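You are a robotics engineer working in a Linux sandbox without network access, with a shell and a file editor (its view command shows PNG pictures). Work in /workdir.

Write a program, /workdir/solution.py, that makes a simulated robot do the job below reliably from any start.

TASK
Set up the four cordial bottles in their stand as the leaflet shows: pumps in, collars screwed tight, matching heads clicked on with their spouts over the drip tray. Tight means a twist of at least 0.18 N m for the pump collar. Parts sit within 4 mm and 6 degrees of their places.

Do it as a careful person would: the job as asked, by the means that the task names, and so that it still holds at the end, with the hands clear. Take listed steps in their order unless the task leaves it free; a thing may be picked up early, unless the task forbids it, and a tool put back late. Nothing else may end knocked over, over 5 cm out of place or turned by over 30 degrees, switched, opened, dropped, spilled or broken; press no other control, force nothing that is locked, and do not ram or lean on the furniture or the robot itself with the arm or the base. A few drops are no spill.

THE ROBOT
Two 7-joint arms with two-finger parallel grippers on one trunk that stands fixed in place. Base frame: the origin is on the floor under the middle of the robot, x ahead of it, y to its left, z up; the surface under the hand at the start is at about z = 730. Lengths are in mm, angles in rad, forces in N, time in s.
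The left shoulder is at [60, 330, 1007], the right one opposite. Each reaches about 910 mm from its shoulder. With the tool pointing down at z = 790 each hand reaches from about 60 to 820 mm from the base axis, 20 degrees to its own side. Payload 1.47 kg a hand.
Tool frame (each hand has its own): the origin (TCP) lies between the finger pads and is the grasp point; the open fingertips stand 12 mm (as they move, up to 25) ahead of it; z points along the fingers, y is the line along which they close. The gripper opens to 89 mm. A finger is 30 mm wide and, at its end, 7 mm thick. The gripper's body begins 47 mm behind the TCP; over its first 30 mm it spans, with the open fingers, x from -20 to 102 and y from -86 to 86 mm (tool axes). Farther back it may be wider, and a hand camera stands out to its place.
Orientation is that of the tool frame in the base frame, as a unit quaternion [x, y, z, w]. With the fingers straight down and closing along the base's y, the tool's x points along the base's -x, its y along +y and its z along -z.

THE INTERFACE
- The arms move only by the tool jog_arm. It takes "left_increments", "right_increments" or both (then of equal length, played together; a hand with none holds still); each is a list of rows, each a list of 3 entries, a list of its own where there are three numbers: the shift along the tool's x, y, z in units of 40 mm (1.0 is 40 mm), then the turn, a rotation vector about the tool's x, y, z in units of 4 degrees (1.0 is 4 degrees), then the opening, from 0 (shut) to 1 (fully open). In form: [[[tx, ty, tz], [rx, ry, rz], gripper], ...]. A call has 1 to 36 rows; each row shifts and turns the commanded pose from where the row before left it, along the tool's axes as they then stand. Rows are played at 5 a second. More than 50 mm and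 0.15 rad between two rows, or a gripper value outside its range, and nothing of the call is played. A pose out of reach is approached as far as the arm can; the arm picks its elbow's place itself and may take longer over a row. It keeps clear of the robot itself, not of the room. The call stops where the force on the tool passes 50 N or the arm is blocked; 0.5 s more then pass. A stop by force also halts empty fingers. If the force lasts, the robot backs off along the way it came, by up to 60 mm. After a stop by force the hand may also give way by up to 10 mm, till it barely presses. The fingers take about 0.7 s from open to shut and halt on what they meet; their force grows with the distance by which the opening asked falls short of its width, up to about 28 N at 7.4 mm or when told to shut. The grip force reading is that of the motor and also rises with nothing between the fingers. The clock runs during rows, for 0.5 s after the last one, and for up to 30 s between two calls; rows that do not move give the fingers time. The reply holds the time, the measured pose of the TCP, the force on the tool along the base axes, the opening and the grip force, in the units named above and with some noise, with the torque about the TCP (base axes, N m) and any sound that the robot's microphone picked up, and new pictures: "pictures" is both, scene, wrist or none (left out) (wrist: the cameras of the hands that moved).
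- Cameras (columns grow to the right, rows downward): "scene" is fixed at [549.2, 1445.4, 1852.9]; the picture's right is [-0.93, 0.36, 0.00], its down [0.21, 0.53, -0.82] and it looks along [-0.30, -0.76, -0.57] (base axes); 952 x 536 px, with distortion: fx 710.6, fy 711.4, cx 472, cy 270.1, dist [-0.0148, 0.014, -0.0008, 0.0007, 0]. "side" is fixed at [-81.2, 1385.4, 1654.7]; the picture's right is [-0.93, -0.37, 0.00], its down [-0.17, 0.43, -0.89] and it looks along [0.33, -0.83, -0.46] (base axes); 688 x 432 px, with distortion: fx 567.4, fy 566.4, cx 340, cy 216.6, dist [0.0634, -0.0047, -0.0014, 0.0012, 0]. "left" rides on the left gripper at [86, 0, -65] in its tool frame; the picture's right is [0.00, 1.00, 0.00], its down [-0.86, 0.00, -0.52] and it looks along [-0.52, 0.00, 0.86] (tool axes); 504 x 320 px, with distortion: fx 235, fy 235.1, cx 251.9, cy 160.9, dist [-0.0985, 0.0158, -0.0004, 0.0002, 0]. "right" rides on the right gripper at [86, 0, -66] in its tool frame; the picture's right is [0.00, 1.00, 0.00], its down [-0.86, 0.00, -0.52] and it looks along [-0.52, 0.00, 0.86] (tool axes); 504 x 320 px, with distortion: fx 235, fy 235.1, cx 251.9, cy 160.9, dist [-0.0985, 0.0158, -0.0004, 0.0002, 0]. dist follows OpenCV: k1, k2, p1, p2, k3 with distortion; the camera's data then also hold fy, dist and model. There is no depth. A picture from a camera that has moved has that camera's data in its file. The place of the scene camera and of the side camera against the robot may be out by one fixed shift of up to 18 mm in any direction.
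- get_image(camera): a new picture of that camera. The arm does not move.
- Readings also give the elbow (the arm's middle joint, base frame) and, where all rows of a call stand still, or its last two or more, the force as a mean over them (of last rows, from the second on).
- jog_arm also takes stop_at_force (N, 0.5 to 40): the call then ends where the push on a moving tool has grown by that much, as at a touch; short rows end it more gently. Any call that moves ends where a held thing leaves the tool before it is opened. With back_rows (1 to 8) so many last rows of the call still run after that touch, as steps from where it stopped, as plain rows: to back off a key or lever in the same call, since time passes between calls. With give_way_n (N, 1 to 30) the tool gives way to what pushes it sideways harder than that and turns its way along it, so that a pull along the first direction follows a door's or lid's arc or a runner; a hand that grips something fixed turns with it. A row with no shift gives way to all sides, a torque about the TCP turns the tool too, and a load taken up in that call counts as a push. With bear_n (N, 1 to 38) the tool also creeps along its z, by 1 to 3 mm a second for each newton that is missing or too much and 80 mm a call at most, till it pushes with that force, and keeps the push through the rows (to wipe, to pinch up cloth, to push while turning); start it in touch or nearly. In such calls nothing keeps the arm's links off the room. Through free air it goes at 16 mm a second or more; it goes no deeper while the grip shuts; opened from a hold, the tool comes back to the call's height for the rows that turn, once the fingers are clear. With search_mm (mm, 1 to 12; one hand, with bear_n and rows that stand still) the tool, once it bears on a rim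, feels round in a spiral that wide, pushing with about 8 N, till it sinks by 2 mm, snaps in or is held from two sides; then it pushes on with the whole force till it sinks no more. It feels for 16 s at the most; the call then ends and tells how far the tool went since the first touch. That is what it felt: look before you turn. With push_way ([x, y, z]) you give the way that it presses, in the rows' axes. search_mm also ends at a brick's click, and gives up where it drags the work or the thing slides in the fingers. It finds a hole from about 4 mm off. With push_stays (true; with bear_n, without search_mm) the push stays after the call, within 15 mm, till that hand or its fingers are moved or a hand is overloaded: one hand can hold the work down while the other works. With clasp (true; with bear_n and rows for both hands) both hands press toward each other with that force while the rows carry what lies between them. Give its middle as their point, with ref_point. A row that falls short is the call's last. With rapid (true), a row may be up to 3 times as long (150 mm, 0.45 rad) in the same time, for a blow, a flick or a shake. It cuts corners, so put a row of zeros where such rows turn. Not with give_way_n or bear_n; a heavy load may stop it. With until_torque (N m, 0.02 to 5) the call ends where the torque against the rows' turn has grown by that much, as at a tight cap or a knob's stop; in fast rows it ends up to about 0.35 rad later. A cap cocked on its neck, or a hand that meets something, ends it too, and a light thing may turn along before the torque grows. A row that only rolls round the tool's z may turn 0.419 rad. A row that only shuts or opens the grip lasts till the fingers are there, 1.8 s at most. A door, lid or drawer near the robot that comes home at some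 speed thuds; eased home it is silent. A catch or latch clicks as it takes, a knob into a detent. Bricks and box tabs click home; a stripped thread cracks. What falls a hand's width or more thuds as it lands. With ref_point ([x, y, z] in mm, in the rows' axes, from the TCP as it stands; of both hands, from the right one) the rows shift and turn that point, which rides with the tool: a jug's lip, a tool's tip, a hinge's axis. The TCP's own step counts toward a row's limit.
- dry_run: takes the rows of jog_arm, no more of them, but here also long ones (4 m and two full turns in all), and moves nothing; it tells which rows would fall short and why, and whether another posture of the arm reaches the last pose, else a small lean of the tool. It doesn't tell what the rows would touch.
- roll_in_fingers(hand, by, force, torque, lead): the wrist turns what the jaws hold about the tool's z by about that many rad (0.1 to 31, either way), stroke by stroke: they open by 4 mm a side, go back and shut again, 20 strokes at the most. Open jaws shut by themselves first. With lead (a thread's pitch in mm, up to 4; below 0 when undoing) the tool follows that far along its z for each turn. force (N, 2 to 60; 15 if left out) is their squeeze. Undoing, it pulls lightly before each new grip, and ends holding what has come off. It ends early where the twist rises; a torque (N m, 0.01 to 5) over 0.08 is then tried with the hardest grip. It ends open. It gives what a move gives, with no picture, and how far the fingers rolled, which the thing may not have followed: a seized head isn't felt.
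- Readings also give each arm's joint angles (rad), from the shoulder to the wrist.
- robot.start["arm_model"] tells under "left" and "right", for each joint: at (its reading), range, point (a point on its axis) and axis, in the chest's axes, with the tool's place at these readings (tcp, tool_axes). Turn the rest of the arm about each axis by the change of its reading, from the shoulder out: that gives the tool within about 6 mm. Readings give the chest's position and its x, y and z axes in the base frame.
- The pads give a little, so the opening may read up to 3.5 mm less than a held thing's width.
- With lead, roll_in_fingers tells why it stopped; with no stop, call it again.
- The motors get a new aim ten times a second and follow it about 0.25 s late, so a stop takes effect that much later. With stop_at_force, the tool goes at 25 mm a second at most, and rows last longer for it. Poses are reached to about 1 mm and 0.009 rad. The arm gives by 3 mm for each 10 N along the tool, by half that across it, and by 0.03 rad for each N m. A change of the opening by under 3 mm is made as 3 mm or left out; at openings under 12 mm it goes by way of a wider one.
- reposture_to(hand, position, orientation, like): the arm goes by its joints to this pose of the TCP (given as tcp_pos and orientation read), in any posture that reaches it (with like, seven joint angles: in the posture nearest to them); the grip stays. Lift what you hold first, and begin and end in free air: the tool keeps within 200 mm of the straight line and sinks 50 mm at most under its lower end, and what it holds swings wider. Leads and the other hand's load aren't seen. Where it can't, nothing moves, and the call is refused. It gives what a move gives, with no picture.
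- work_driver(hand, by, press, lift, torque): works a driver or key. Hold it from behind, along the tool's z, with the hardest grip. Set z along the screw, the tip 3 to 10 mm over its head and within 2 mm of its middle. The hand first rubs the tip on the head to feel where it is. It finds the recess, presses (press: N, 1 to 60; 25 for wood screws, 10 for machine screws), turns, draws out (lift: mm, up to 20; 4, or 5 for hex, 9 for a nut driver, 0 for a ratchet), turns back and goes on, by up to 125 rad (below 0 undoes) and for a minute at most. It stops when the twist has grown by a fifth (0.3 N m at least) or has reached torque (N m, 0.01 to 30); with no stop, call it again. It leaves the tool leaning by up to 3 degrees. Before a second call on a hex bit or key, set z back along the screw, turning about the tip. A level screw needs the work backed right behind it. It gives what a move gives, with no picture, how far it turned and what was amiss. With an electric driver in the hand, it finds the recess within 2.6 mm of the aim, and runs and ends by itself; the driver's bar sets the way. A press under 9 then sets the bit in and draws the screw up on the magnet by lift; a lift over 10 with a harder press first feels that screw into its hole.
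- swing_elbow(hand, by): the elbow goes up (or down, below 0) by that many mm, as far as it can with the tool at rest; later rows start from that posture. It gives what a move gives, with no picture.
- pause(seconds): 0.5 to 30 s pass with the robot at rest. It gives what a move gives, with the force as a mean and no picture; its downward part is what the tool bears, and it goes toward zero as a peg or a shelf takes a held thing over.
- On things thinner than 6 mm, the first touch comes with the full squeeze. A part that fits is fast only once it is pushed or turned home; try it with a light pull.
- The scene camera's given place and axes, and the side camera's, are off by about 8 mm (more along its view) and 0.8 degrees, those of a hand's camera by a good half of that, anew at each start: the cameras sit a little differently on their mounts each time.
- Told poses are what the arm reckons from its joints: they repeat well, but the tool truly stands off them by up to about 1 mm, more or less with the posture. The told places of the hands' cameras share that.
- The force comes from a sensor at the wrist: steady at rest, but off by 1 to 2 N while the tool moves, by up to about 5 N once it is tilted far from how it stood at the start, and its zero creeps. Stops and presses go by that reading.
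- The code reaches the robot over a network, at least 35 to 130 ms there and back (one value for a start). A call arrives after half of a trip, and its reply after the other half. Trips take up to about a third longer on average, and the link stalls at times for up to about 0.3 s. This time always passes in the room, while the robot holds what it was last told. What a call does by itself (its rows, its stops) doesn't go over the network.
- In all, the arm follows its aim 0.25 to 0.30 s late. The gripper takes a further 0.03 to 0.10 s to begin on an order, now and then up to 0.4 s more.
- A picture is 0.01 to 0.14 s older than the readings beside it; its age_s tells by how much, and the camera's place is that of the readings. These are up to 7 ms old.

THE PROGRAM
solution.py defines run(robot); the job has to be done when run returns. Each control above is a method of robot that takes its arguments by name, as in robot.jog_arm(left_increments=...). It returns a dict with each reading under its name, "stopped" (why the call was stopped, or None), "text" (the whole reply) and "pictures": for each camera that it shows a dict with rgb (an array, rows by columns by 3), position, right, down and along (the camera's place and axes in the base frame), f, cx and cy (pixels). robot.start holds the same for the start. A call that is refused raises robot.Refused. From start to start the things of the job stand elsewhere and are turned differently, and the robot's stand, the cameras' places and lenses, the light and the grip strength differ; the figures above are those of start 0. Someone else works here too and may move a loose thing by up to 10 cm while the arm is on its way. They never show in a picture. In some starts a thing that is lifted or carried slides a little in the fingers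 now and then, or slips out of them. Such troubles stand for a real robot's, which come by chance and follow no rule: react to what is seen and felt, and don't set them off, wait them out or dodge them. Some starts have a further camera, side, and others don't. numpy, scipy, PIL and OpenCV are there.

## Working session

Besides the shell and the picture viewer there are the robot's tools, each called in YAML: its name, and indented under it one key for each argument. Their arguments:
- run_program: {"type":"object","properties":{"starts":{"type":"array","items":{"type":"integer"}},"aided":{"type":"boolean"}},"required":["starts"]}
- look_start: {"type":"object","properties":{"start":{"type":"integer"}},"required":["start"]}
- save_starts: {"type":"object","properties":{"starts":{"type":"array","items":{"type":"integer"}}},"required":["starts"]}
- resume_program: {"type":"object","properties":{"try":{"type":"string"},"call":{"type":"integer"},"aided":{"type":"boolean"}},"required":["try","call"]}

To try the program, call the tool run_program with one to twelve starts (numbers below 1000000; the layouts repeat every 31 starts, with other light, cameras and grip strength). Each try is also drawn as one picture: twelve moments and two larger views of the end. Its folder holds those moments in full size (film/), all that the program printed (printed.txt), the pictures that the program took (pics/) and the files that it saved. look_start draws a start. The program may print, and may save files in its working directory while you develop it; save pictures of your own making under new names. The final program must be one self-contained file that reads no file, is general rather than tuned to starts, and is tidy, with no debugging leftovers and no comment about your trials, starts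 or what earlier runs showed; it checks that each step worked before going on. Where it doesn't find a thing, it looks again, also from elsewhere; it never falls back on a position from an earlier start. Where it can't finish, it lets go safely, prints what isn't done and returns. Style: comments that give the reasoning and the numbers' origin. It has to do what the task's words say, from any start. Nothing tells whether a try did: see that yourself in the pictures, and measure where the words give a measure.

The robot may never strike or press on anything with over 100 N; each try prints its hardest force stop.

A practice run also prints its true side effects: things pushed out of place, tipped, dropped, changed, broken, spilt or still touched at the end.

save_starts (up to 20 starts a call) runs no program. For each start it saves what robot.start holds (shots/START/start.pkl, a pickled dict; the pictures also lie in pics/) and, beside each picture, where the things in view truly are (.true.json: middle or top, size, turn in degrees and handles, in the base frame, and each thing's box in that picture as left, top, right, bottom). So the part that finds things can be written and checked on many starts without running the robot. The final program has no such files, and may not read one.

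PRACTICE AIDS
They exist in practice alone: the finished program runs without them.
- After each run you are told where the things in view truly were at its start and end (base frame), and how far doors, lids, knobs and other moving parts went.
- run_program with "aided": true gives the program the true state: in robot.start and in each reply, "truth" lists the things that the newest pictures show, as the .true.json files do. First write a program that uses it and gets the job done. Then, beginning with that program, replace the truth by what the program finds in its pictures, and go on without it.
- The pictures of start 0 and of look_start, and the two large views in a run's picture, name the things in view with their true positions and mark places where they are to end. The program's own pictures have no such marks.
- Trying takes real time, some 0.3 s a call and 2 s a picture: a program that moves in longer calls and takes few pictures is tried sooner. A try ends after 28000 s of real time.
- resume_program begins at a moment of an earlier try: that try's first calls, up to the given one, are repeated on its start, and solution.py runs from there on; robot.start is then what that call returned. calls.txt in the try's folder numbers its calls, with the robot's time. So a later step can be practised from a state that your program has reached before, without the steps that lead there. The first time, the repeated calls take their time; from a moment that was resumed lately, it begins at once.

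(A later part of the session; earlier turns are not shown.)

run_program:
  starts: [32,33,35,36,39,42,43,46,50,51]
  aided: true

```text
start 32: the program ran to its end; ended at 2080 s after 1019 calls; force stops 0; side effects: none; picture: runs/029_start32/film.png
truly, at the start (base frame, mm): bottle stand middle [563.0, -51.0, 758.0], turned -16.0 degrees; cordial bottle middle [629.0, 335.0, 807.0], turned -74.0 degrees; pump middle [700.0, -237.0, 825.0], turned -90.0 degrees; cordial bottle middle [501.0, 324.0, 807.0], turned 83.0 degrees; pump middle [700.0, -299.0, 825.0], turned -90.0 degrees; cordial bottle middle [531.0, 193.0, 807.0], turned 143.0 degrees; pump middle [700.0, -361.0, 825.0], turned -90.0 degrees; cordial bottle middle [443.0, 222.0, 807.0], turned 64.0 degrees; pump middle [700.0, -423.0, 825.0], turned -90.0 degrees; pump collar middle [628.0, -210.0, 745.0], turned -70.0 degrees; pump head middle [502.0, -297.0, 748.0], turned -90.0 degrees; pump collar middle [571.0, -348.0, 745.0], turned -83.0 degrees; pump head middle [482.0, -483.0, 748.0], turned -2.0 degrees; pump collar middle [426.0, -292.0, 743.0], turned 86.0 degrees; pump head middle [601.0, -283.0, 748.0], turned -73.0 degrees; pump collar middle [675.0, -480.0, 743.0], turned 77.0 degrees
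truly, at the end (base frame, mm): bottle stand middle [563.0, -51.0, 758.0], turned -16.0 degrees; cordial bottle middle [470.0, 4.0, 817.0], turned -108.0 degrees; pump middle [672.0, -52.0, 847.0], turned -53.0 degrees; cordial bottle middle [537.0, -15.0, 817.0], turned 72.0 degrees; pump middle [538.0, -14.0, 847.0], turned -70.0 degrees; cordial bottle middle [605.0, -34.0, 817.0], turned 163.0 degrees; pump middle [469.0, 5.0, 847.0], turned -61.0 degrees; cordial bottle middle [672.0, -53.0, 817.0], turned -17.0 degrees; pump middle [605.0, -34.0, 847.0], turned -52.0 degrees; pump collar middle [470.0, 4.0, 883.0], turned -63.0 degrees; pump head middle [464.0, -17.0, 929.0], turned -15.0 degrees; pump collar middle [537.0, -15.0, 883.0], turned -19.0 degrees; pump head middle [532.0, -36.0, 929.0], turned -15.0 degrees; pump collar middle [672.0, -53.0, 883.0], turned -84.0 degrees; pump head middle [599.0, -56.0, 929.0], turned -16.0 degrees; pump collar middle [605.0, -34.0, 883.0], turned 144.0 degrees
Looking round again: the green bottle has slipped out of the fingers.
Looking round again: the pump has slipped out of the fingers.
Looking round again: the fingers met something on their way to the pump.
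Looking round again: the collar has slipped out of the fingers.
Looking round again: the collar has slipped out of the fingers.
Looking round again: the collar has slipped out of the fingers.
Looking round again: the yellow head has slipped out of the fingers.

start 33: the program ran to its end; ended at 808 s after 385 calls; force stops 0; side effects: none; picture: runs/029_start33/film.png
truly, at the start (base frame, mm): bottle stand middle [529.0, 97.0, 758.0], turned -177.0 degrees; cordial bottle middle [601.0, 491.0, 807.0], turned -90.0 degrees; pump middle [650.0, -87.0, 825.0], turned -90.0 degrees; cordial bottle middle [397.0, 314.0, 807.0], turned -144.0 degrees; pump middle [650.0, -149.0, 825.0], turned -90.0 degrees; cordial bottle middle [579.0, 400.0, 807.0], turned -171.0 degrees; pump middle [650.0, -211.0, 825.0], turned -90.0 degrees; cordial bottle middle [481.0, 436.0, 807.0], turned 30.0 degrees; pump middle [650.0, -273.0, 825.0], turned -90.0 degrees; pump collar middle [438.0, -13.0, 739.0], turned 95.0 degrees; pump head middle [475.0, -149.0, 748.0], turned -136.0 degrees; pump collar middle [605.0, -112.0, 745.0], turned -93.0 degrees; pump head middle [491.0, -305.0, 748.0], turned 81.0 degrees; pump collar middle [569.0, -45.0, 745.0], turned -41.0 degrees; pump head middle [378.0, -34.0, 742.0], turned -8.0 degrees; pump collar middle [591.0, -323.0, 745.0], turned 1.0 degrees
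truly, at the end (base frame, mm): bottle stand middle [529.0, 97.0, 758.0], turned -177.0 degrees; cordial bottle middle [636.0, 75.0, 817.0], turned -88.0 degrees; pump middle [426.0, 65.0, 847.0], turned -77.0 degrees; cordial bottle middle [566.0, 71.0, 817.0], turned -177.0 degrees; pump middle [608.0, -37.0, 741.0], turned 41.0 degrees; cordial bottle middle [496.0, 68.0, 817.0], turned -177.0 degrees; pump middle [636.0, 75.0, 847.0], turned -58.0 degrees; cordial bottle middle [426.0, 64.0, 817.0], turned 3.0 degrees; pump middle [567.0, 73.0, 847.0], turned -57.0 degrees; pump collar middle [438.0, -13.0, 739.0], turned 95.0 degrees; pump head middle [475.0, -149.0, 748.0], turned -136.0 degrees; pump collar middle [605.0, -112.0, 745.0], turned -93.0 degrees; pump head middle [491.0, -305.0, 748.0], turned 81.0 degrees; pump collar middle [569.0, -44.0, 745.0], turned -41.0 degrees; pump head middle [378.0, -34.0, 742.0], turned -8.0 degrees; pump collar middle [591.0, -323.0, 745.0], turned 1.0 degrees
Looking round again: the yellow bottle has slipped out of the fingers.
Looking round again: the pump has slipped out of the fingers.
Looking round again: no hand can get at the pump.
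Looking round again: no hand can get at the pump.
Looking round again: no hand can get at the pump.
Looking round again: no hand can get at the pump.
Looking round again: no hand can get at the pump.
Not done at the red bottle: the pump is not in place.
Not done at the teal bottle: the collar is not in place.
Not done at the teal bottle: the collar is not tight.
Not done at the green bottle: the collar is not in place.
Not done at the green bottle: the collar is not tight.
Not done at the yellow bottle: the collar is not in place.
Not done at the yellow bottle: the collar is not tight.
Not done at the red bottle: the collar is not in place.
Not done at the red bottle: the collar is not tight.
Not done at the teal bottle: the head is not in place.
Not done at the teal bottle: the head is not clicked on.
Not done at the green bottle: the head is not in place.
Not done at the green bottle: the head is not clicked on.
Not done at the yellow bottle: the head is not in place.
Not done at the yellow bottle: the head is not clicked on.
Not done at the red bottle: the head is not in place.
Not done at the red bottle: the head is not clicked on.

start 35: the program ran to its end; ended at 1734 s after 857 calls; force stops 0; side effects: none; picture: runs/029_start35/film.png
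truly, at the start (base frame, mm): bottle stand middle [597.0, 137.0, 758.0], turned -86.0 degrees; cordial bottle middle [589.0, 485.0, 807.0], turned 179.0 degrees; pump middle [689.0, -89.0, 825.0], turned -92.0 degrees; cordial bottle middle [497.0, 478.0, 807.0], turned -48.0 degrees; pump middle [686.0, -151.0, 825.0], turned -92.0 degrees; cordial bottle middle [621.0, 341.0, 807.0], turned 121.0 degrees; pump middle [683.0, -213.0, 825.0], turned -92.0 degrees; cordial bottle middle [483.0, 381.0, 807.0], turned 87.0 degrees; pump middle [681.0, -275.0, 825.0], turned -92.0 degrees; pump collar middle [600.0, -91.0, 745.0], turned 86.0 degrees; pump head middle [428.0, -122.0, 748.0], turned -101.0 degrees; pump collar middle [571.0, -155.0, 745.0], turned -126.0 degrees; pump head middle [492.0, -303.0, 752.0], turned -176.0 degrees; pump collar middle [571.0, -241.0, 745.0], turned 26.0 degrees; pump head middle [471.0, -51.0, 748.0], turned -166.0 degrees; pump collar middle [585.0, -330.0, 743.0], turned 23.0 degrees
truly, at the end (base frame, mm): bottle stand middle [597.0, 137.0, 758.0], turned -86.0 degrees; cordial bottle middle [618.0, 244.0, 817.0], turned -178.0 degrees; pump middle [617.0, 244.0, 847.0], turned -72.0 degrees; cordial bottle middle [622.0, 174.0, 817.0], turned -178.0 degrees; pump middle [627.0, 104.0, 847.0], turned -89.0 degrees; cordial bottle middle [627.0, 104.0, 817.0], turned -88.0 degrees; pump middle [630.0, 34.0, 847.0], turned -81.0 degrees; cordial bottle middle [631.0, 34.0, 817.0], turned 92.0 degrees; pump middle [622.0, 174.0, 847.0], turned -64.0 degrees; pump collar middle [622.0, 174.0, 883.0], turned -156.0 degrees; pump head middle [595.0, 242.0, 929.0], turned -86.0 degrees; pump collar middle [618.0, 244.0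, 883.0], turned -97.0 degrees; pump head middle [599.0, 173.0, 929.0], turned -87.0 degrees; pump collar middle [627.0, 104.0, 883.0], turned 76.0 degrees; pump head middle [604.0, 103.0, 929.0], turned -86.0 degrees; pump collar middle [631.0, 34.0, 883.0], turned 139.0 degrees
Looking round again: the red bottle has slipped out of the fingers.
Looking round again: the pump has slipped out of the fingers.
Looking round again: the collar has slipped out of the fingers.
Looking round again: the green head has slipped out of the fingers.

start 36: the program ran to its end; ended at 1769 s after 871 calls; force stops 0; side effects: none; picture: runs/029_start36/film.png
truly, at the start (base frame, mm): bottle stand middle [633.0, 128.0, 758.0], turned -94.0 degrees; cordial bottle middle [622.0, 487.0, 807.0], turned 94.0 degrees; pump middle [700.0, -93.0, 825.0], turned -89.0 degrees; cordial bottle middle [503.0, 366.0, 807.0], turned 71.0 degrees; pump middle [701.0, -155.0, 825.0], turned -89.0 degrees; cordial bottle middle [610.0, 349.0, 807.0], turned -45.0 degrees; pump middle [702.0, -216.0, 825.0], turned -89.0 degrees; cordial bottle middle [445.0, 445.0, 807.0], turned -92.0 degrees; pump middle [703.0, -278.0, 825.0], turned -89.0 degrees; pump collar middle [506.0, -96.0, 745.0], turned -4.0 degrees; pump head middle [493.0, -151.0, 748.0], turned 97.0 degrees; pump collar middle [601.0, -153.0, 745.0], turned -89.0 degrees; pump head middle [473.0, -323.0, 748.0], turned 48.0 degrees; pump collar middle [602.0, -221.0, 745.0], turned -89.0 degrees; pump head middle [468.0, 0.0, 742.0], turned -137.0 degrees; pump collar middle [592.0, -302.0, 745.0], turned -67.0 degrees
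truly, at the end (base frame, mm): bottle stand middle [633.0, 128.0, 758.0], turned -94.0 degrees; cordial bottle middle [667.0, 231.0, 817.0], turned 84.0 degrees; pump middle [668.0, 231.0, 847.0], turned -77.0 degrees; cordial bottle middle [664.0, 162.0, 817.0], turned 86.0 degrees; pump middle [653.0, 21.0, 847.0], turned -74.0 degrees; cordial bottle middle [658.0, 91.0, 817.0], turned -96.0 degrees; pump middle [658.0, 91.0, 847.0], turned -79.0 degrees; cordial bottle middle [653.0, 22.0, 817.0], turned 174.0 degrees; pump middle [663.0, 162.0, 847.0], turned -78.0 degrees; pump collar middle [667.0, 231.0, 883.0], turned 31.0 degrees; pump head middle [645.0, 232.0, 929.0], turned -94.0 degrees; pump collar middle [653.0, 22.0, 883.0], turned -85.0 degrees; pump head middle [640.0, 163.0, 929.0], turned -94.0 degrees; pump collar middle [658.0, 92.0, 883.0], turned -69.0 degrees; pump head middle [636.0, 92.0, 929.0], turned -93.0 degrees; pump collar middle [664.0, 162.0, 883.0], turned 51.0 degrees
Looking round again: the green bottle has slipped out of the fingers.
Looking round again: the green bottle is not where it was.
Looking round again: the pump has slipped out of the fingers.
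Looking round again: the collar has slipped out of the fingers.
Looking round again: the yellow head has slipped out of the fingers.

start 39: the program ran to its end; ended at 1611 s after 726 calls; force stops 0; side effects: none; picture: runs/029_start39/film.png
truly, at the start (base frame, mm): bottle stand middle [508.0, 86.0, 758.0], turned -97.0 degrees; cordial bottle middle [530.0, 486.0, 807.0], turned -45.0 degrees; pump middle [600.0, -137.0, 825.0], turned -90.0 degrees; cordial bottle middle [536.0, 345.0, 807.0], turned -96.0 degrees; pump middle [600.0, -199.0, 825.0], turned -90.0 degrees; cordial bottle middle [350.0, 441.0, 807.0], turned -63.0 degrees; pump middle [600.0, -261.0, 825.0], turned -90.0 degrees; cordial bottle middle [363.0, 279.0, 807.0], turned 64.0 degrees; pump middle [600.0, -323.0, 825.0], turned -90.0 degrees; pump collar middle [332.0, -310.0, 744.0], turned 171.0 degrees; pump head middle [349.0, -81.0, 742.0], turned -85.0 degrees; pump collar middle [533.0, -178.0, 745.0], turned 75.0 degrees; pump head middle [418.0, -333.0, 748.0], turned -113.0 degrees; pump collar middle [469.0, -226.0, 745.0], turned 136.0 degrees; pump head middle [390.0, -158.0, 748.0], turned -15.0 degrees; pump collar middle [495.0, -357.0, 745.0], turned 85.0 degrees
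truly, at the end (base frame, mm): bottle stand middle [508.0, 86.0, 758.0], turned -97.0 degrees; cordial bottle middle [549.0, 186.0, 817.0], turned -100.0 degrees; pump middle [524.0, -22.0, 847.0], turned -37.0 degrees; cordial bottle middle [540.0, 117.0, 817.0], turned 170.0 degrees; pump middle [540.0, 117.0, 847.0], turned -56.0 degrees; cordial bottle middle [531.0, 47.0, 817.0], turned 172.0 degrees; pump middle [549.0, 186.0, 847.0], turned -39.0 degrees; cordial bottle middle [522.0, -22.0, 817.0], turned 83.0 degrees; pump middle [529.0, 46.0, 847.0], turned -53.0 degrees; pump collar middle [363.0, 282.0, 745.0], turned -139.0 degrees; pump head middle [349.0, -81.0, 742.0], turned -85.0 degrees; pump collar middle [533.0, -178.0, 745.0], turned 75.0 degrees; pump head middle [418.0, -333.0, 748.0], turned -113.0 degrees; pump collar middle [549.0, 186.0, 883.0], turned 166.0 degrees; pump head middle [390.0, -158.0, 748.0], turned -15.0 degrees; pump collar middle [540.0, 117.0, 883.0], turned 146.0 degrees
Looking round again: the yellow bottle has slipped out of the fingers.
Looking round again: the collar has slipped out of the fingers.
Looking round again: the collar does not go into its seat.
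Looking round again: the collar does not go into its seat.
Looking round again: the collar has slipped out of the fingers.
Looking round again: the collar does not go into its seat.
Not done at the yellow bottle: the collar is not in place.
Not done at the yellow bottle: the collar is not tight.
Not done at the red bottle: the collar is not in place.
Not done at the red bottle: the collar is not tight.
Not done at the teal bottle: the head is not in place.
Not done at the teal bottle: the head is not clicked on.
Not done at the green bottle: the head is not in place.
Not done at the green bottle: the head is not clicked on.
Not done at the yellow bottle: the head is not in place.
Not done at the yellow bottle: the head is not clicked on.
Not done at the red bottle: the head is not in place.
Not done at the red bottle: the head is not clicked on.

start 42: the program ran to its end; ended at 809 s after 302 calls; force stops 0; side effects: pb bottle red on the floor; picture: runs/029_start42/film.png
truly, at the start (base frame, mm): bottle stand middle [512.0, 130.0, 758.0], turned -90.0 degrees; cordial bottle middle [503.0, 488.0, 807.0], turned -107.0 degrees; pump middle [600.0, -87.0, 825.0], turned -90.0 degrees; cordial bottle middle [397.0, 554.0, 807.0], turned 92.0 degrees; pump middle [600.0, -149.0, 825.0], turned -90.0 degrees; cordial bottle middle [484.0, 346.0, 807.0], turned 121.0 degrees; pump middle [600.0, -211.0, 825.0], turned -90.0 degrees; cordial bottle middle [360.0, 386.0, 807.0], turned 110.0 degrees; pump middle [600.0, -273.0, 825.0], turned -90.0 degrees; pump collar middle [369.0, -11.0, 739.0], turned 160.0 degrees; pump head middle [402.0, -147.0, 748.0], turned -90.0 degrees; pump collar middle [532.0, -95.0, 745.0], turned 168.0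 degrees; pump head middle [541.0, -325.0, 742.0], turned -106.0 degrees; pump collar middle [485.0, -183.0, 745.0], turned -156.0 degrees; pump head middle [453.0, -89.0, 748.0], turned -84.0 degrees; pump collar middle [457.0, -325.0, 744.0], turned -87.0 degrees
truly, at the end (base frame, mm): bottle stand middle [512.0, 130.0, 758.0], turned -90.0 degrees; cordial bottle middle [541.0, 236.0, 817.0], turned -90.0 degrees; pump middle [600.0, -87.0, 825.0], turned -90.0 degrees; cordial bottle middle [541.0, 166.0, 817.0], turned 0.0 degrees; pump middle [600.0, -149.0, 825.0], turned -90.0 degrees; cordial bottle middle [77.0, 585.0, 26.0], turned -53.0 degrees; pump middle [600.0, -211.0, 825.0], turned -90.0 degrees; cordial bottle middle [540.0, 24.0, 817.0], turned 89.0 degrees; pump middle [600.0, -273.0, 825.0], turned -90.0 degrees; pump collar middle [369.0, -11.0, 739.0], turned 160.0 degrees; pump head middle [402.0, -147.0, 748.0], turned -90.0 degrees; pump collar middle [532.0, -95.0, 745.0], turned 168.0 degrees; pump head middle [541.0, -325.0, 742.0], turned -106.0 degrees; pump collar middle [485.0, -183.0, 745.0], turned -156.0 degrees; pump head middle [453.0, -89.0, 748.0], turned -84.0 degrees; pump collar middle [457.0, -325.0, 744.0], turned -87.0 degrees
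Looking round again: the red bottle has slipped out of the fingers.
Looking round again: no red bottle is to be seen.
Looking round again: no red bottle is to be seen.
Looking round again: no red bottle is to be seen.
Looking round again: no red bottle is to be seen.
Looking round again: no red bottle is to be seen.
Not done at the red bottle: the bottle is not in place.
Not done at the teal bottle: the pump is not in place.
Not done at the green bottle: the pump is not in place.
Not done at the yellow bottle: the pump is not in place.
Not done at the red bottle: the pump is not in place.
Not done at the teal bottle: the collar is not in place.
Not done at the teal bottle: the collar is not tight.
Not done at the green bottle: the collar is not in place.
Not done at the green bottle: the collar is not tight.
Not done at the yellow bottle: the collar is not in place.
Not done at the yellow bottle: the collar is not tight.
Not done at the red bottle: the collar is not in place.
Not done at the red bottle: the collar is not tight.
Not done at the teal bottle: the head is not in place.
Not done at the teal bottle: the head is not clicked on.
Not done at the green bottle: the head is not in place.
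Not done at the green bottle: the head is not clicked on.
Not done at the yellow bottle: the head is not in place.
Not done at the yellow bottle: the head is not clicked on.
Not done at the red bottle: the head is not in place.
Not done at the red bottle: the head is not clicked on.

start 43: the program ran to its end; ended at 1701 s after 825 calls; force stops 0; side effects: none; picture: runs/029_start43/film.png
truly, at the start (base frame, mm): bottle stand middle [440.0, 121.0, 758.0], turned 171.0 degrees; cordial bottle middle [470.0, 440.0, 807.0], turned -120.0 degrees; pump middle [550.0, -137.0, 825.0], turned -90.0 degrees; cordial bottle middle [302.0, 357.0, 807.0], turned -62.0 degrees; pump middle [550.0, -199.0, 825.0], turned -90.0 degrees; cordial bottle middle [343.0, 479.0, 807.0], turned 129.0 degrees; pump middle [550.0, -261.0, 825.0], turned -90.0 degrees; cordial bottle middle [473.0, 327.0, 807.0], turned -91.0 degrees; pump middle [550.0, -323.0, 825.0], turned -90.0 degrees; pump collar middle [449.0, -203.0, 745.0], turned -91.0 degrees; pump head middle [369.0, -176.0, 748.0], turned 101.0 degrees; pump collar middle [277.0, -161.0, 743.0], turned 120.0 degrees; pump head middle [353.0, -374.0, 748.0], turned 19.0 degrees; pump collar middle [486.0, -264.0, 745.0], turned -93.0 degrees; pump head middle [342.0, -261.0, 748.0], turned -69.0 degrees; pump collar middle [432.0, -348.0, 745.0], turned 58.0 degrees
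truly, at the end (base frame, mm): bottle stand middle [441.0, 121.0, 758.0], turned 170.0 degrees; cordial bottle middle [540.0, 77.0, 817.0], turned -101.0 degrees; pump middle [333.0, 112.0, 847.0], turned -72.0 degrees; cordial bottle middle [471.0, 89.0, 817.0], turned -11.0 degrees; pump middle [402.0, 100.0, 847.0], turned 112.0 degrees; cordial bottle middle [402.0, 100.0, 817.0], turned 79.0 degrees; pump middle [471.0, 88.0, 847.0], turned -49.0 degrees; cordial bottle middle [333.0, 112.0, 817.0], turned -101.0 degrees; pump middle [539.0, 77.0, 847.0], turned -72.0 degrees; pump collar middle [471.0, 89.0, 883.0], turned -62.0 degrees; pump head middle [543.0, 99.0, 929.0], turned 171.0 degrees; pump collar middle [540.0, 77.0, 883.0], turned -106.0 degrees; pump head middle [475.0, 111.0, 929.0], turned 170.0 degrees; pump collar middle [402.0, 100.0, 883.0], turned -74.0 degrees; pump head middle [406.0, 122.0, 929.0], turned 170.0 degrees; pump collar middle [333.0, 112.0, 883.0], turned 147.0 degrees
Looking round again: the teal bottle has slipped out of the fingers.
Looking round again: the pump has slipped out of the fingers.
Looking round again: the collar has slipped out of the fingers.
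Looking round again: the green head has slipped out of the fingers.
Looking round again: the red head is not where it was.

start 46: the program ran to its end; ended at 2053 s after 898 calls; force stops 0; side effects: none; picture: runs/029_start46/film.png
truly, at the start (base frame, mm): bottle stand middle [527.0, 99.0, 758.0], turned 168.0 degrees; cordial bottle middle [491.0, 416.0, 807.0], turned -139.0 degrees; pump middle [655.0, -93.0, 825.0], turned -90.0 degrees; cordial bottle middle [435.0, 554.0, 807.0], turned -94.0 degrees; pump middle [655.0, -155.0, 825.0], turned -90.0 degrees; cordial bottle middle [555.0, 317.0, 807.0], turned -111.0 degrees; pump middle [655.0, -217.0, 825.0], turned -90.0 degrees; cordial bottle middle [588.0, 400.0, 807.0], turned 12.0 degrees; pump middle [654.0, -279.0, 825.0], turned -90.0 degrees; pump collar middle [525.0, -70.0, 745.0], turned 94.0 degrees; pump head middle [503.0, -188.0, 748.0], turned 137.0 degrees; pump collar middle [587.0, -69.0, 745.0], turned -160.0 degrees; pump head middle [418.0, -288.0, 748.0], turned -46.0 degrees; pump collar middle [578.0, -265.0, 745.0], turned 104.0 degrees; pump head middle [439.0, -77.0, 748.0], turned 17.0 degrees; pump collar middle [507.0, -288.0, 745.0], turned -177.0 degrees
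truly, at the end (base frame, mm): bottle stand middle [527.0, 99.0, 758.0], turned 168.0 degrees; cordial bottle middle [624.0, 50.0, 817.0], turned 165.0 degrees; pump middle [487.0, 79.0, 847.0], turned 176.0 degrees; cordial bottle middle [555.0, 65.0, 817.0], turned -102.0 degrees; pump middle [419.0, 94.0, 847.0], turned -55.0 degrees; cordial bottle middle [487.0, 79.0, 817.0], turned 165.0 degrees; pump middle [624.0, 51.0, 847.0], turned -71.0 degrees; cordial bottle middle [419.0, 93.0, 817.0], turned -15.0 degrees; pump middle [557.0, 63.0, 847.0], turned -27.0 degrees; pump collar middle [624.0, 50.0, 883.0], turned 104.0 degrees; pump head middle [503.0, -188.0, 748.0], turned 137.0 degrees; pump collar middle [419.0, 93.0, 883.0], turned -164.0 degrees; pump head middle [418.0, -288.0, 748.0], turned -46.0 degrees; pump collar middle [487.0, 79.0, 883.0], turned 10.0 degrees; pump head middle [439.0, -77.0, 748.0], turned 17.0 degrees; pump collar middle [526.0, -87.0, 745.0], turned -110.0 degrees
Looking round again: the red bottle has slipped out of the fingers.
Looking round again: the pump has slipped out of the fingers.
Looking round again: the collar has slipped out of the fingers.
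Looking round again: the collar does not go into its seat.
Looking round again: the collar does not go into its seat.
Looking round again: the collar does not go into its seat.
Looking round again: the collar does not go into its seat.
Looking round again: the collar does not go into its seat.
Not done at the green bottle: the collar is not in place.
Not done at the green bottle: the collar is not tight.
Not done at the teal bottle: the head is not in place.
Not done at the teal bottle: the head is not clicked on.
Not done at the yellow bottle: the head is not in place.
Not done at the yellow bottle: the head is not clicked on.
Not done at the red bottle: the head is not in place.
Not done at the red bottle: the head is not clicked on.
Not done at the green bottle: the head is not in place.
Not done at the green bottle: the head is not clicked on.

start 50: the program ran to its end; ended at 838 s after 308 calls; force stops 0; side effects: none; picture: runs/029_start50/film.png
truly, at the start (base frame, mm): bottle stand middle [469.0, 78.0, 758.0], turned -89.0 degrees; cordial bottle middle [403.0, 504.0, 807.0], turned 84.0 degrees; pump middle [600.0, -137.0, 825.0], turned -90.0 degrees; cordial bottle middle [396.0, 406.0, 807.0], turned -14.0 degrees; pump middle [600.0, -199.0, 825.0], turned -90.0 degrees; cordial bottle middle [359.0, 317.0, 807.0], turned 1.0 degrees; pump middle [600.0, -261.0, 825.0], turned -90.0 degrees; cordial bottle middle [505.0, 397.0, 807.0], turned 88.0 degrees; pump middle [600.0, -323.0, 825.0], turned -90.0 degrees; pump collar middle [536.0, -142.0, 745.0], turned -23.0 degrees; pump head middle [365.0, -219.0, 748.0], turned 82.0 degrees; pump collar middle [460.0, -141.0, 745.0], turned 132.0 degrees; pump head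 middle [329.0, -341.0, 742.0], turned 178.0 degrees; pump collar middle [517.0, -261.0, 745.0], turned 109.0 degrees; pump head middle [380.0, -121.0, 748.0], turned 123.0 degrees; pump collar middle [549.0, -322.0, 745.0], turned 178.0 degrees
truly, at the end (base frame, mm): bottle stand middle [469.0, 78.0, 758.0], turned -89.0 degrees; cordial bottle middle [494.0, 184.0, 817.0], turned 91.0 degrees; pump middle [600.0, -137.0, 825.0], turned -90.0 degrees; cordial bottle middle [495.0, 114.0, 817.0], turned -89.0 degrees; pump middle [600.0, -199.0, 825.0], turned -90.0 degrees; cordial bottle middle [212.0, 79.0, 72.0], turned 35.0 degrees; pump middle [600.0, -261.0, 825.0], turned -90.0 degrees; cordial bottle middle [497.0, -27.0, 817.0], turned 91.0 degrees; pump middle [600.0, -323.0, 825.0], turned -90.0 degrees; pump collar middle [536.0, -142.0, 745.0], turned -23.0 degrees; pump head middle [365.0, -219.0, 748.0], turned 82.0 degrees; pump collar middle [460.0, -141.0, 745.0], turned 132.0 degrees; pump head middle [329.0, -341.0, 742.0], turned 178.0 degrees; pump collar middle [517.0, -261.0, 745.0], turned 109.0 degrees; pump head middle [380.0, -121.0, 748.0], turned 123.0 degrees; pump collar middle [549.0, -322.0, 745.0], turned 178.0 degrees
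Looking round again: the red bottle has slipped out of the fingers.
Looking round again: no red bottle is to be seen.
Looking round again: no red bottle is to be seen.
Looking round again: no red bottle is to be seen.
Looking round again: no red bottle is to be seen.
Looking round again: no red bottle is to be seen.
Not done at the red bottle: the bottle is not in place.
Not done at the teal bottle: the pump is not in place.
Not done at the green bottle: the pump is not in place.
Not done at the yellow bottle: the pump is not in place.
Not done at the red bottle: the pump is not in place.
Not done at the teal bottle: the collar is not in place.
Not done at the teal bottle: the collar is not tight.
Not done at the green bottle: the collar is not in place.
Not done at the green bottle: the collar is not tight.
Not done at the yellow bottle: the collar is not in place.
Not done at the yellow bottle: the collar is not tight.
Not done at the red bottle: the collar is not in place.
Not done at the red bottle: the collar is not tight.
Not done at the teal bottle: the head is not in place.
Not done at the teal bottle: the head is not clicked on.
Not done at the green bottle: the head is not in place.
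Not done at the green bottle: the head is not clicked on.
Not done at the yellow bottle: the head is not in place.
Not done at the yellow bottle: the head is not clicked on.
Not done at the red bottle: the head is not in place.
Not done at the red bottle: the head is not clicked on.

start 51: the program ran to its end; ended at 519 s after 232 calls; force stops 0; side effects: none; picture: runs/029_start51/film.png
truly, at the start (base frame, mm): bottle stand middle [502.0, 26.0, 758.0], turned -92.0 degrees; cordial bottle middle [510.0, 343.0, 807.0], turned -167.0 degrees; pump middle [595.0, -211.0, 825.0], turned -88.0 degrees; cordial bottle middle [384.0, 432.0, 807.0], turned -156.0 degrees; pump middle [597.0, -273.0, 825.0], turned -88.0 degrees; cordial bottle middle [512.0, 238.0, 807.0], turned 135.0 degrees; pump middle [599.0, -335.0, 825.0], turned -88.0 degrees; cordial bottle middle [395.0, 312.0, 807.0], turned 76.0 degrees; pump middle [601.0, -397.0, 825.0], turned -88.0 degrees; pump collar middle [499.0, -334.0, 745.0], turned 140.0 degrees; pump head middle [357.0, -120.0, 742.0], turned -115.0 degrees; pump collar middle [497.0, -273.0, 745.0], turned -88.0 degrees; pump head middle [403.0, -408.0, 748.0], turned -88.0 degrees; pump collar middle [348.0, -349.0, 745.0], turned -40.0 degrees; pump head middle [414.0, -222.0, 748.0], turned 120.0 degrees; pump collar middle [521.0, -395.0, 745.0], turned 12.0 degrees
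truly, at the end (base frame, mm): bottle stand middle [502.0, 26.0, 758.0], turned -92.0 degrees; cordial bottle middle [533.0, 131.0, 817.0], turned 178.0 degrees; pump middle [595.0, -211.0, 825.0], turned -88.0 degrees; cordial bottle middle [530.0, 60.0, 817.0], turned 88.0 degrees; pump middle [597.0, -273.0, 825.0], turned -88.0 degrees; cordial bottle middle [528.0, -9.0, 817.0], turned 86.0 degrees; pump middle [599.0, -335.0, 825.0], turned -88.0 degrees; cordial bottle middle [345.0, 163.0, 763.0], turned 89.0 degrees; pump middle [601.0, -397.0, 825.0], turned -88.0 degrees; pump collar middle [499.0, -334.0, 745.0], turned 140.0 degrees; pump head middle [357.0, -120.0, 742.0], turned -115.0 degrees; pump collar middle [497.0, -273.0, 745.0], turned -88.0 degrees; pump head middle [403.0, -408.0, 748.0], turned -88.0 degrees; pump collar middle [348.0, -349.0, 745.0], turned -40.0 degrees; pump head middle [414.0, -222.0, 748.0], turned 120.0 degrees; pump collar middle [521.0, -395.0, 745.0], turned 12.0 degrees
Looking round again: the yellow bottle has slipped out of the fingers.
Looking round again: the yellow bottle is not where it was.
Looking round again: no hand can get at the yellow bottle.
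Looking round again: no hand can get at the yellow bottle.
Looking round again: no hand can get at the yellow bottle.
Not done at the yellow bottle: the bottle is not in place.
Not done at the teal bottle: the pump is not in place.
Not done at the green bottle: the pump is not in place.
Not done at the red bottle: the pump is not in place.
Not done at the yellow bottle: the pump is not in place.
Not done at the teal bottle: the collar is not in place.
Not done at the teal bottle: the collar is not tight.
Not done at the green bottle: the collar is not in place.
Not done at the green bottle: the collar is not tight.
Not done at the red bottle: the collar is not in place.
Not done at the red bottle: the collar is not tight.
Not done at the yellow bottle: the collar is not in place.
Not done at the yellow bottle: the collar is not tight.
Not done at the teal bottle: the head is not in place.
Not done at the teal bottle: the head is not clicked on.
Not done at the green bottle: the head is not in place.
Not done at the green bottle: the head is not clicked on.
Not done at the red bottle: the head is not in place.
Not done at the red bottle: the head is not clicked on.
Not done at the yellow bottle: the head is not in place.
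Not done at the yellow bottle: the head is not clicked on.
```

```bash
cd /workdir && grep -l leant runs/029_*/log.txt; grep -v ']      \.' runs/029_start46/log.txt | grep -v stock | grep -n -E 'DROP|MISHAP|INSTALL|down:|TIGHTEN' | cut -c1-150 | sed -n 1,70p
```

```text
2:[28 57s] INSTALL teal bottle -> teal cpu 62
12:[52 125s]   down: left -0.0 lateral [ 0.2 -0.3]
14:[55 128s] INSTALL green bottle -> green cpu 66
24:[81 170s]   down: left -0.5 lateral [-0.1  0.1]
26:[84 174s] INSTALL red bottle -> red cpu 71
32:[95 192s] DROP red bottle (539.0 221.1 809.4 y-142.2 t0.3)
33:[97 194s] MISHAP the red bottle has slipped out of the fingers
37:[124 249s] INSTALL yellow bottle -> yellow cpu 84
48:[146 296s]   down: left 1.7 lateral [ 0.6 -0.2]
50:[149 300s] INSTALL red bottle -> red cpu 89
60:[170 333s]   down: left 0.1 lateral [-0.2 -0.2]
62:[173 336s] INSTALL pump -> teal cpu 98
76:[194 383s]   down: left -0.1 lateral [ 0.5 -0.2]
78:[197 386s] INSTALL pump -> green cpu 105
93:[219 427s]   down: left 0.3 lateral [1.  0.2]
95:[222 430s] INSTALL pump -> yellow cpu 112
109:[243 468s]   down: left -0.1 lateral [0.3 0.5]
111:[246 471s] INSTALL pump -> red cpu 118
119:[257 491s] DROP pump (557.9 19.0 893.2 y-131.3 t0.1)
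120:[259 493s] MISHAP the pump has slipped out of the fingers
126:[288 555s] INSTALL pump -> red cpu 136
139:[316 635s]   down: left 0.2 lateral [ 0.4 -0.2]
141:[319 638s] INSTALL collar -> teal cpu 162
155:[342 696s]   down: left -0.0 lateral [-0.2 -0.4]
157:[345 698s] TIGHTEN teal
167:[361 773s] INSTALL collar -> green cpu 186
173:[376 814s] DROP collar (528.5 -42.8 850.4 y-146.6 t0.2)
174:[378 817s] MISHAP the collar has slipped out of the fingers
182:[407 880s] INSTALL collar -> yellow cpu 210
196:[427 938s]   down: left 0.2 lateral [ 0.2 -0. ]
198:[430 941s] TIGHTEN yellow
208:[446 1015s] INSTALL collar -> red cpu 227
222:[470 1064s]   down: left 0.9 lateral [0.1 0.9]
224:[473 1067s] TIGHTEN red
234:[489 1140s] INSTALL collar -> green cpu 243
248:[514 1192s]   down: left 9.9 lateral [ 0.2 -0.7]
257:[525 1207s]   down: left 10.1 lateral [ 0.6 -0.2]
266:[537 1239s]   down: left 27.9 lateral [ 0.7 -0.3]
269:[549 1291s] MISHAP the collar does not go into its seat
274:[577 1347s] INSTALL collar -> green cpu 284
288:[598 1391s]   down: left 9.8 lateral [ 0.5 -0.4]
297:[609 1406s]   down: left 10.0 lateral [ 0.1 -0.6]
306:[621 1440s]   down: left 9.6 lateral [ 0.8 -0.2]
309:[633 1484s] MISHAP the collar does not go into its seat
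314:[661 1539s] INSTALL collar -> green cpu 318
328:[687 1594s]   down: left 10.0 lateral [ 0.8 -0.1]
337:[698 1611s]   down: left 9.9 lateral [ 1.3 -0. ]
346:[710 1644s]   down: left 28.0 lateral [ 0.7 -0.4]
349:[722 1684s] MISHAP the collar does not go into its seat
354:[750 1738s] INSTALL collar -> green cpu 356
368:[772 1788s]   down: left 10.0 lateral [ 0.6 -0.2]
377:[783 1803s]   down: left 28.2 lateral [ 0.5 -0.8]
386:[795 1836s]   down: left 26.1 lateral [ 0.6 -0.3]
389:[807 1866s] MISHAP the collar does not go into its seat
394:[835 1922s] INSTALL collar -> green cpu 391
408:[857 1969s]   down: left 10.1 lateral [ 0.2 -0.2]
417:[868 1985s]   down: left 10.1 lateral [ 0.4 -0.1]
426:[880 2017s]   down: left 27.0 lateral [ 0.6 -0.6]
429:[892 2047s] MISHAP the collar does not go into its seat
```

```bash
cd /workdir && grep -v ']      \.' runs/029_start39/log.txt | grep -v stock | grep -n -E 'DROP|MISHAP|INSTALL|down:|TIGHTEN' | cut -c1-150 | sed -n 8,70p
```

```text
45:[119 230s] DROP yellow bottle (413.5 169.8 815.7 y-97.5 t0.3)
46:[121 233s] MISHAP the yellow bottle has slipped out of the fingers
51:[150 295s] INSTALL yellow bottle -> yellow cpu 91
61:[171 340s]   down: left 0.1 lateral [0.4 1. ]
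63:[174 344s] INSTALL pump -> teal cpu 100
77:[194 386s]   down: left -0.2 lateral [-0.2  1. ]
79:[197 389s] INSTALL pump -> green cpu 109
93:[218 430s]   down: left -0.3 lateral [0.7 0.6]
95:[221 433s] INSTALL pump -> red cpu 117
109:[241 472s]   down: left -0.2 lateral [0.1 1.1]
111:[244 474s] INSTALL pump -> yellow cpu 123
125:[262 507s]   down: left 0.1 lateral [ 0.8 -0.3]
127:[265 510s] INSTALL collar -> teal cpu 137
141:[294 570s]   down: left 0.6 lateral [ 0.4 -0.5]
143:[297 573s] TIGHTEN teal
153:[313 649s] INSTALL collar -> green cpu 158
170:[337 703s]   down: left 6.2 lateral [0.2 0.2]
172:[341 707s] TIGHTEN green
182:[357 784s] INSTALL collar -> red cpu 174
188:[373 820s] DROP collar (420.8 -147.3 807.9 y111.7 t7.2)
189:[375 822s] MISHAP the collar has slipped out of the fingers
196:[403 875s] INSTALL collar -> yellow cpu 195
210:[422 925s]   down: left 9.6 lateral [-0.5  0.1]
219:[433 940s]   down: left 9.8 lateral [0.4 0.2]
228:[445 971s]   down: left 27.9 lateral [0.  0.1]
231:[459 1020s] MISHAP the collar does not go into its seat
236:[489 1082s] INSTALL collar -> red cpu 234
250:[513 1131s]   down: left 26.5 lateral [-0.   0.3]
259:[524 1146s]   down: left 26.7 lateral [ 1.1 -0.1]
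268:[536 1164s]   down: left 11.4 lateral [0.4 0.5]
271:[550 1216s] MISHAP the collar does not go into its seat
276:[580 1278s] INSTALL collar -> yellow cpu 276
290:[601 1323s]   down: left 28.0 lateral [ 0.6 -1.1]
299:[612 1338s]   down: left 27.9 lateral [ 0.6 -0.2]
308:[624 1370s]   down: left 10.6 lateral [ 0.3 -0.2]
311:[631 1411s] MISHAP the collar has slipped out of the fingers
318:[660 1466s] INSTALL collar -> red cpu 317
332:[684 1518s]   down: left 26.9 lateral [ 0.7 -0. ]
341:[695 1534s]   down: left 25.2 lateral [0.6 0.1]
350:[707 1552s]   down: left 10.8 lateral [ 1.  -0.5]
353:[721 1606s] MISHAP the collar does not go into its seat
```

```bash
cd /workdir; awk '/^\[(489|49[0-9]|50[0-9]|51[0-6]) /' runs/029_start46/log.txt | grep -v stock | cut -c1-190 | grep -v -E '\. . repo' | tail -42
```

```text
[489 1140s]      . r jog_  (486.4 79.9 942.9 y168.2 t0.9) w 51.5 F [-0.1  0.   0.1] T [-0.01  0.   -0.01] 
[489 1140s]   refit#165 stand (526.9 99.3 730.0 y168.2 t0.0) d [-0.2 -0.2  0. ] agr 0.49 ERR [-0.1  0.3  0. ] tilt 0
[489 1140s]   refit#166 pump (486.2 80.0 766.0 y168.2 t0.0) d [-0.8  0.4  0. ] agr 0.53 ERR [-0.8 -0.   0.1] tilt 0
[489 1140s]   refit#167 collar (486.9 79.5 874.0 y168.2 t0.0) d [-0.1 -0.   0. ] agr 0.63 ERR [-0.1  0.5  0.5] tilt 0
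[489 1140s] INSTALL collar -> green cpu 243
[491 1153s] TAKE collar left cost 23.3 grasp 9.5 foot 0 tool (501.4 6.0 763.7 y75.0 t15.0) way [-0.07 -0.25  0.97]
[492 1154s]      . l jog_  (400.0 419.7 1089.9 y-15.3 t10.1) w 52.1 F [-0.4  0.   0. ] T [ 0.   -0.07 -0.03] 
[495 1162s]      . l jog_  (497.1 -10.2 825.9 y74.9 t14.9) w 52.1 F [0.  0.1 0. ] T [-0.03 -0.07 -0.02] 
[495 1162s]   refit#168 collar (502.8 8.9 730.0 y-0.0 t0.0) d [0.6 0.1 0. ] agr 0.42 ERR [0.8 0.9 0.5] tilt 180
[496 1164s]      . l jog_ {'stop_at_force': 6} (500.2 -0.5 791.1 y74.8 t15.1) w 52.1 F [0.  0.  0.3] T [-0.02 -0.04 -0.01] 
[497 1165s]      . l jog_  (500.1 -0.9 791.4 y74.8 t15.0) w 52.1 F [ 0.1 -0.1  0.3] T [ 0.   -0.03 -0.01] 
[497 1165s]   refit#169 collar (502.8 8.9 730.0 y-0.0 t0.0) d [ 0.  -0.1  0. ] agr 0.35 ERR [0.8 0.9 0.5] tilt 180
[498 1167s]      . l jog_ {'stop_at_force': 6} (502.4 6.3 763.2 y75.5 t15.0) w 52.1 F [-0.2  0.4  0.3] T [-0.08 -0.08 -0.02] 
[499 1168s]      . l jog_  (502.2 6.0 764.1 y75.5 t14.9) w 36.0 F [0.2 0.1 0.6] T [-0.06 -0.03 -0.01] 
[500 1170s]      . l jog_  (497.2 -10.1 826.7 y75.3 t14.9) w 36.0 F [-0.5  0.3 -0.2] T [-0.04 -0.12 -0.04] 
[501 1170s]      . l jog_  (497.6 -10.1 826.2 y75.3 t14.9) w 36.0 F [-0.3  0.4  0. ] T [-0.07 -0.08 -0.04] 
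[501 1170s]   hold#170 collar change [0.2 0.0 -0.0 | 0.0 0.0 -0.0] vs nominal [0.1 0.0 -0.3 | 0.0 -0.1 -0.0] agr 0.27 ERR [ 0.4  1.9 -0.4] tilt 180
[501 1170s] PLACE left cost 10.0 grasp 9.5 foot 0 tool (558.3 63.8 914.1 y153.2 t14.9) way [0. 0. 1.]
[502 1174s]      . l jog_  (498.4 -9.9 886.3 y75.3 t14.9) w 36.0 F [0.4 0.3 0.2] T [-0.06  0.01 -0.01] 
[504 1178s]      . l jog_  (528.6 37.8 1000.0 y153.2 t14.9) w 36.0 F [-0.4 -0.1 -0.1] T [ 0.01 -0.09 -0.05] 
[506 1180s]      . l jog_  (547.9 69.1 999.1 y153.0 t14.9) w 36.0 F [-0.1 -0.1  0.1] T [ 0.   -0.03 -0.04] 
[508 1182s]      . l jog_  (548.4 69.7 999.5 y153.0 t14.9) w 36.0 F [ 0.2 -0.1 -0.1] T [ 0.    0.02 -0.04] 
[508 1182s]   hold#171 collar change [0.3 0.0 0.0 | 0.0 0.0 -0.0] vs nominal [0.4 0.0 -0.3 | 0.0 -0.1 -0.0] agr 0.38 ERR [-1.6  1.2 -0.1] tilt 180
[508 1182s]   refit#172 stand (527.1 99.1 730.0 y168.1 t0.0) d [ 0.1 -0.2  0. ] agr 0.44 ERR [0.1 0.1 0. ] tilt 0
[508 1182s]   refit#173 green bottle (557.1 64.8 746.0 y167.5 t0.0) d [ 1.4 -0.1  0. ] agr 0.31 ERR [ 0.1 -0.2 -0. ] tilt 0
[508 1182s]   refit#174 pump (558.2 66.8 766.0 y168.1 t0.0) d [2.5 1.8 0. ] agr 0.42 ERR [-0.8  0.8  0. ] tilt 0
[509 1184s]      . l jog_  (560.1 63.6 987.2 y153.0 t14.9) w 36.0 F [ 0.5  0.2 -0.5] T [-0.02  0.05 -0.02] 
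[511 1186s]      . l jog_  (560.6 64.1 976.3 y153.2 t14.9) w 36.0 F [-0.5  0.6  0.3] T [-0.09 -0.11 -0.02] 
[512 1186s]      . l jog_  (560.5 63.9 976.0 y153.0 t14.9) w 36.0 F [-0.1  0.1  0.3] T [-0.03 -0.04 -0.03] 
[512 1186s]   hold#175 collar change [-0.0 -0.1 0.0 | -0.0 0.0 -0.0] vs nominal [0.4 -0.1 -0.3 | -0.0 -0.1 -0.0] agr 0.40 ERR [-1.4  0.5  0.4] tilt 180
[512 1186s]   refit#176 stand (527.1 99.1 730.0 y168.1 t0.0) d [0.1 0.  0. ] agr 0.44 ERR [0.1 0.1 0. ] tilt 0
[512 1186s]   refit#177 green bottle (557.2 64.9 746.0 y166.7 t0.0) d [ 1.5 -0.1  0. ] agr 0.34 ERR [ 0.2 -0.1 -0. ] tilt 0
[512 1186s]   refit#178 pump (558.4 66.8 766.0 y168.1 t0.0) d [2.7 1.9 0. ] agr 0.4 ERR [-0.6  0.8  0. ] tilt 0
[513 1189s]      . l jog_ {'stop_at_force': 6} (560.8 64.8 966.1 y153.2 t14.9) w 36.0 F [-0.1  0.   0.4] T [-0.01 -0.05 -0.04] 
[514 1192s]      . l jog_ {'stop_at_force': 6} (560.9 63.6 924.0 y153.0 t14.9) w 36.0 F [-0.1 -0.1  0.9] T [ 0.01 -0.03 -0.05] stopped in row 3 (left hand): the force on the tool changed by 
[514 1192s]   down: left 9.9 lateral [ 0.2 -0.7]
[515 1193s]      . l jog_ {'stop_at_force': 6} (561.3 63.4 924.0 y153.0 t14.9) w 36.0 F [-0.1  0.4  0.6] T [-0.04 -0.03 -0.04] stopped in row 1 (left hand): the force on the tool changed by 
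[516 1194s]      . l jog_  (560.2 64.2 986.4 y153.0 t15.0) w 36.0 F [ 0.   0.5 -0.6] T [-0.05  0.   -0.03] 
```

```bash
cd /workdir && awk '/^\[(40[3-9]|41[0-9]|42[0-4]|49[0-9]|50[0-9]|51[0-4]) /' runs/029_start39/log.txt | grep -v stock | cut -c1-190 | grep -v -E ']      \.' | tail -42
```

```text
[403 875s]   refit#133 collar (549.0 186.2 874.0 y-97.5 t0.0) d [ 0.1 -0.4 -0. ] agr 0.51 ERR [0.  0.2 0.5] tilt 0
[403 875s]   refit#134 collar (539.7 116.9 874.0 y-97.5 t0.0) d [-0.1 -0.2 -0. ] agr 0.5 ERR [-0.3 -0.1  0.5] tilt 0
[403 875s]   refit#135 pump (532.0 48.5 766.0 y-97.5 t0.0) d [1.3 0.8 0. ] agr 0.5 ERR [ 0.  -0.5  0. ] tilt 0
[403 875s]   confirm#136 collar (531.5 49.3 879.9 y-97.5 t0.0) d [ 0.1  1.2 -0.1] agr 0.02 ERR far
[403 875s]   refit#137 pump (523.0 -21.8 766.0 y-97.5 t0.0) d [ 1.4 -0.1  0. ] agr 0.48 ERR [-0.  -0.8  0. ] tilt 0
[403 875s]   confirm#138 collar (519.7 -17.1 879.9 y-97.5 t0.1) d [-2.6  4.6 -0.1] agr 0.08 ERR far
[403 875s] INSTALL collar -> yellow cpu 195
[403 875s] TAKE collar right cost 10.1 grasp 0.0 foot 0 tool (442.0 -184.3 763.9 y-135.1 t0.0) way [0. 0. 1.]
[407 901s]   refit#139 collar (441.9 -184.0 736.0 y-0.1 t0.0) d [-0.1  0.3 -0. ] agr 0.34 ERR [-0.1 -1.   0.5] tilt 180
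[409 904s]   refit#140 collar (441.5 -184.3 736.0 y-0.1 t0.0) d [-0.4 -0.3  0. ] agr 0.33 ERR [-0.5 -1.3  0.5] tilt 180
[413 910s]   hold#141 collar change [-0.2 0.0 -0.0 | 0.0 0.0 -0.0] vs nominal [0.2 0.0 0.3 | 0.0 -0.2 -0.0] agr 0.46 ERR [-0.6 -0.7  0.3] tilt 180
[413 910s] PLACE right cost 10.0 grasp 0.0 foot 0 tool (522.4 -21.6 907.6 y-142.5 t0.2) way [0. 0. 1.]
[416 915s]   hold#142 collar change [0.1 -0.1 -0.0 | 0.0 -0.0 -0.0] vs nominal [0.4 -0.0 0.3 | 0.0 -0.2 -0.0] agr 0.39 ERR [-1.2 -1.2 -0.1] tilt 180
[416 915s]   refit#143 stand (508.5 85.8 730.0 y-97.4 t0.0) d [ 0.5 -0.2  0. ] agr 0.35 ERR [ 0.5 -0.2 -0. ] tilt 0
[416 915s]   refit#144 yellow bottle (522.9 -21.3 746.0 y-98.9 t0.0) d [0.6 0.6 0. ] agr 0.41 ERR [ 0.9  0.7 -0. ] tilt 0
[416 915s]   refit#145 pump (523.2 -21.5 766.0 y-97.4 t0.0) d [0.9 0.4 0. ] agr 0.36 ERR [ 0.2 -0.5  0. ] tilt 0
[420 920s]   hold#146 collar change [-0.2 -0.0 -0.0 | 0.0 0.0 -0.0] vs nominal [0.2 -0.1 0.3 | 0.0 -0.2 -0.0] agr 0.47 ERR [-0.9 -0.3  0.3] tilt 180
[420 920s]   refit#147 stand (508.5 85.8 730.0 y-97.3 t0.0) d [0. 0. 0.] agr 0.33 ERR [ 0.5 -0.2 -0. ] tilt 0
[420 920s]   refit#148 yellow bottle (522.9 -21.0 746.0 y-98.4 t0.0) d [0.5 0.8 0. ] agr 0.38 ERR [ 0.9  1.  -0. ] tilt 0
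[420 920s]   refit#149 pump (523.2 -21.3 766.0 y-97.3 t0.0) d [0.9 0.5 0. ] agr 0.37 ERR [ 0.2 -0.3  0. ] tilt 0
[422 925s]   down: left 9.6 lateral [-0.5  0.1]
[494 1104s]   refit#171 collar (363.2 281.0 736.0 y-112.4 t0.0) d [-0.5 -0.2 -0. ] agr 0.39 ERR [ 0.2 -1.   0.5] tilt 180
[496 1107s]   refit#172 collar (363.2 280.9 736.0 y-112.4 t0.0) d [-0.1 -0.1 -0. ] agr 0.39 ERR [ 0.2 -1.1  0.5] tilt 180
[500 1112s]   hold#173 collar change [1.4 0.0 -1.1 | 0.0 0.0 0.0] vs nominal [1.0 0.0 -1.4 | 0.0 -0.2 0.0] agr 0.46 ERR [-0.6 -2.  -0.6] tilt 180
[500 1112s] PLACE right cost 10.0 grasp 0.0 foot 0 tool (531.9 48.4 909.3 y-142.6 t0.2) way [0. 0. 1.]
[507 1122s]   hold#174 collar change [0.1 -0.0 0.0 | -0.0 -0.0 0.0] vs nominal [1.1 0.0 -1.4 | 0.0 -0.2 0.0] agr 0.39 ERR [-1.3 -1.5 -1.4] tilt 180
[507 1122s]   refit#175 stand (508.6 85.7 730.0 y-97.4 t0.0) d [ 0.8  0.  -0. ] agr 0.33 ERR [ 0.6 -0.3 -0. ] tilt 0
[507 1122s]   refit#176 red bottle (532.0 48.5 746.0 y-96.8 t0.0) d [0.6 1.1 0. ] agr 0.32 ERR [ 1.   0.5 -0. ] tilt 0
[507 1122s]   refit#177 pump (532.5 49.1 766.0 y-97.4 t0.0) d [1.1 1.7 0. ] agr 0.34 ERR [0.5 0.1 0. ] tilt 0
[511 1127s]   hold#178 collar change [0.0 -0.0 0.0 | 0.0 0.0 0.0] vs nominal [1.1 0.0 -1.4 | 0.0 -0.2 0.0] agr 0.43 ERR [-1.8 -1.6 -0.8] tilt 180
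[511 1127s]   refit#179 stand (508.7 85.8 730.0 y-97.4 t0.0) d [ 0.   0.1 -0. ] agr 0.36 ERR [ 0.7 -0.2 -0. ] tilt 0
[511 1127s]   refit#180 red bottle (531.9 48.6 746.0 y-96.6 t0.0) d [0.5 1.1 0. ] agr 0.35 ERR [ 0.9  0.6 -0. ] tilt 0
[511 1127s]   refit#181 pump (532.5 49.2 766.0 y-97.4 t0.0) d [1.1 1.7 0. ] agr 0.35 ERR [0.5 0.2 0. ] tilt 0
[513 1131s]   down: left 26.5 lateral [-0.   0.3]
```

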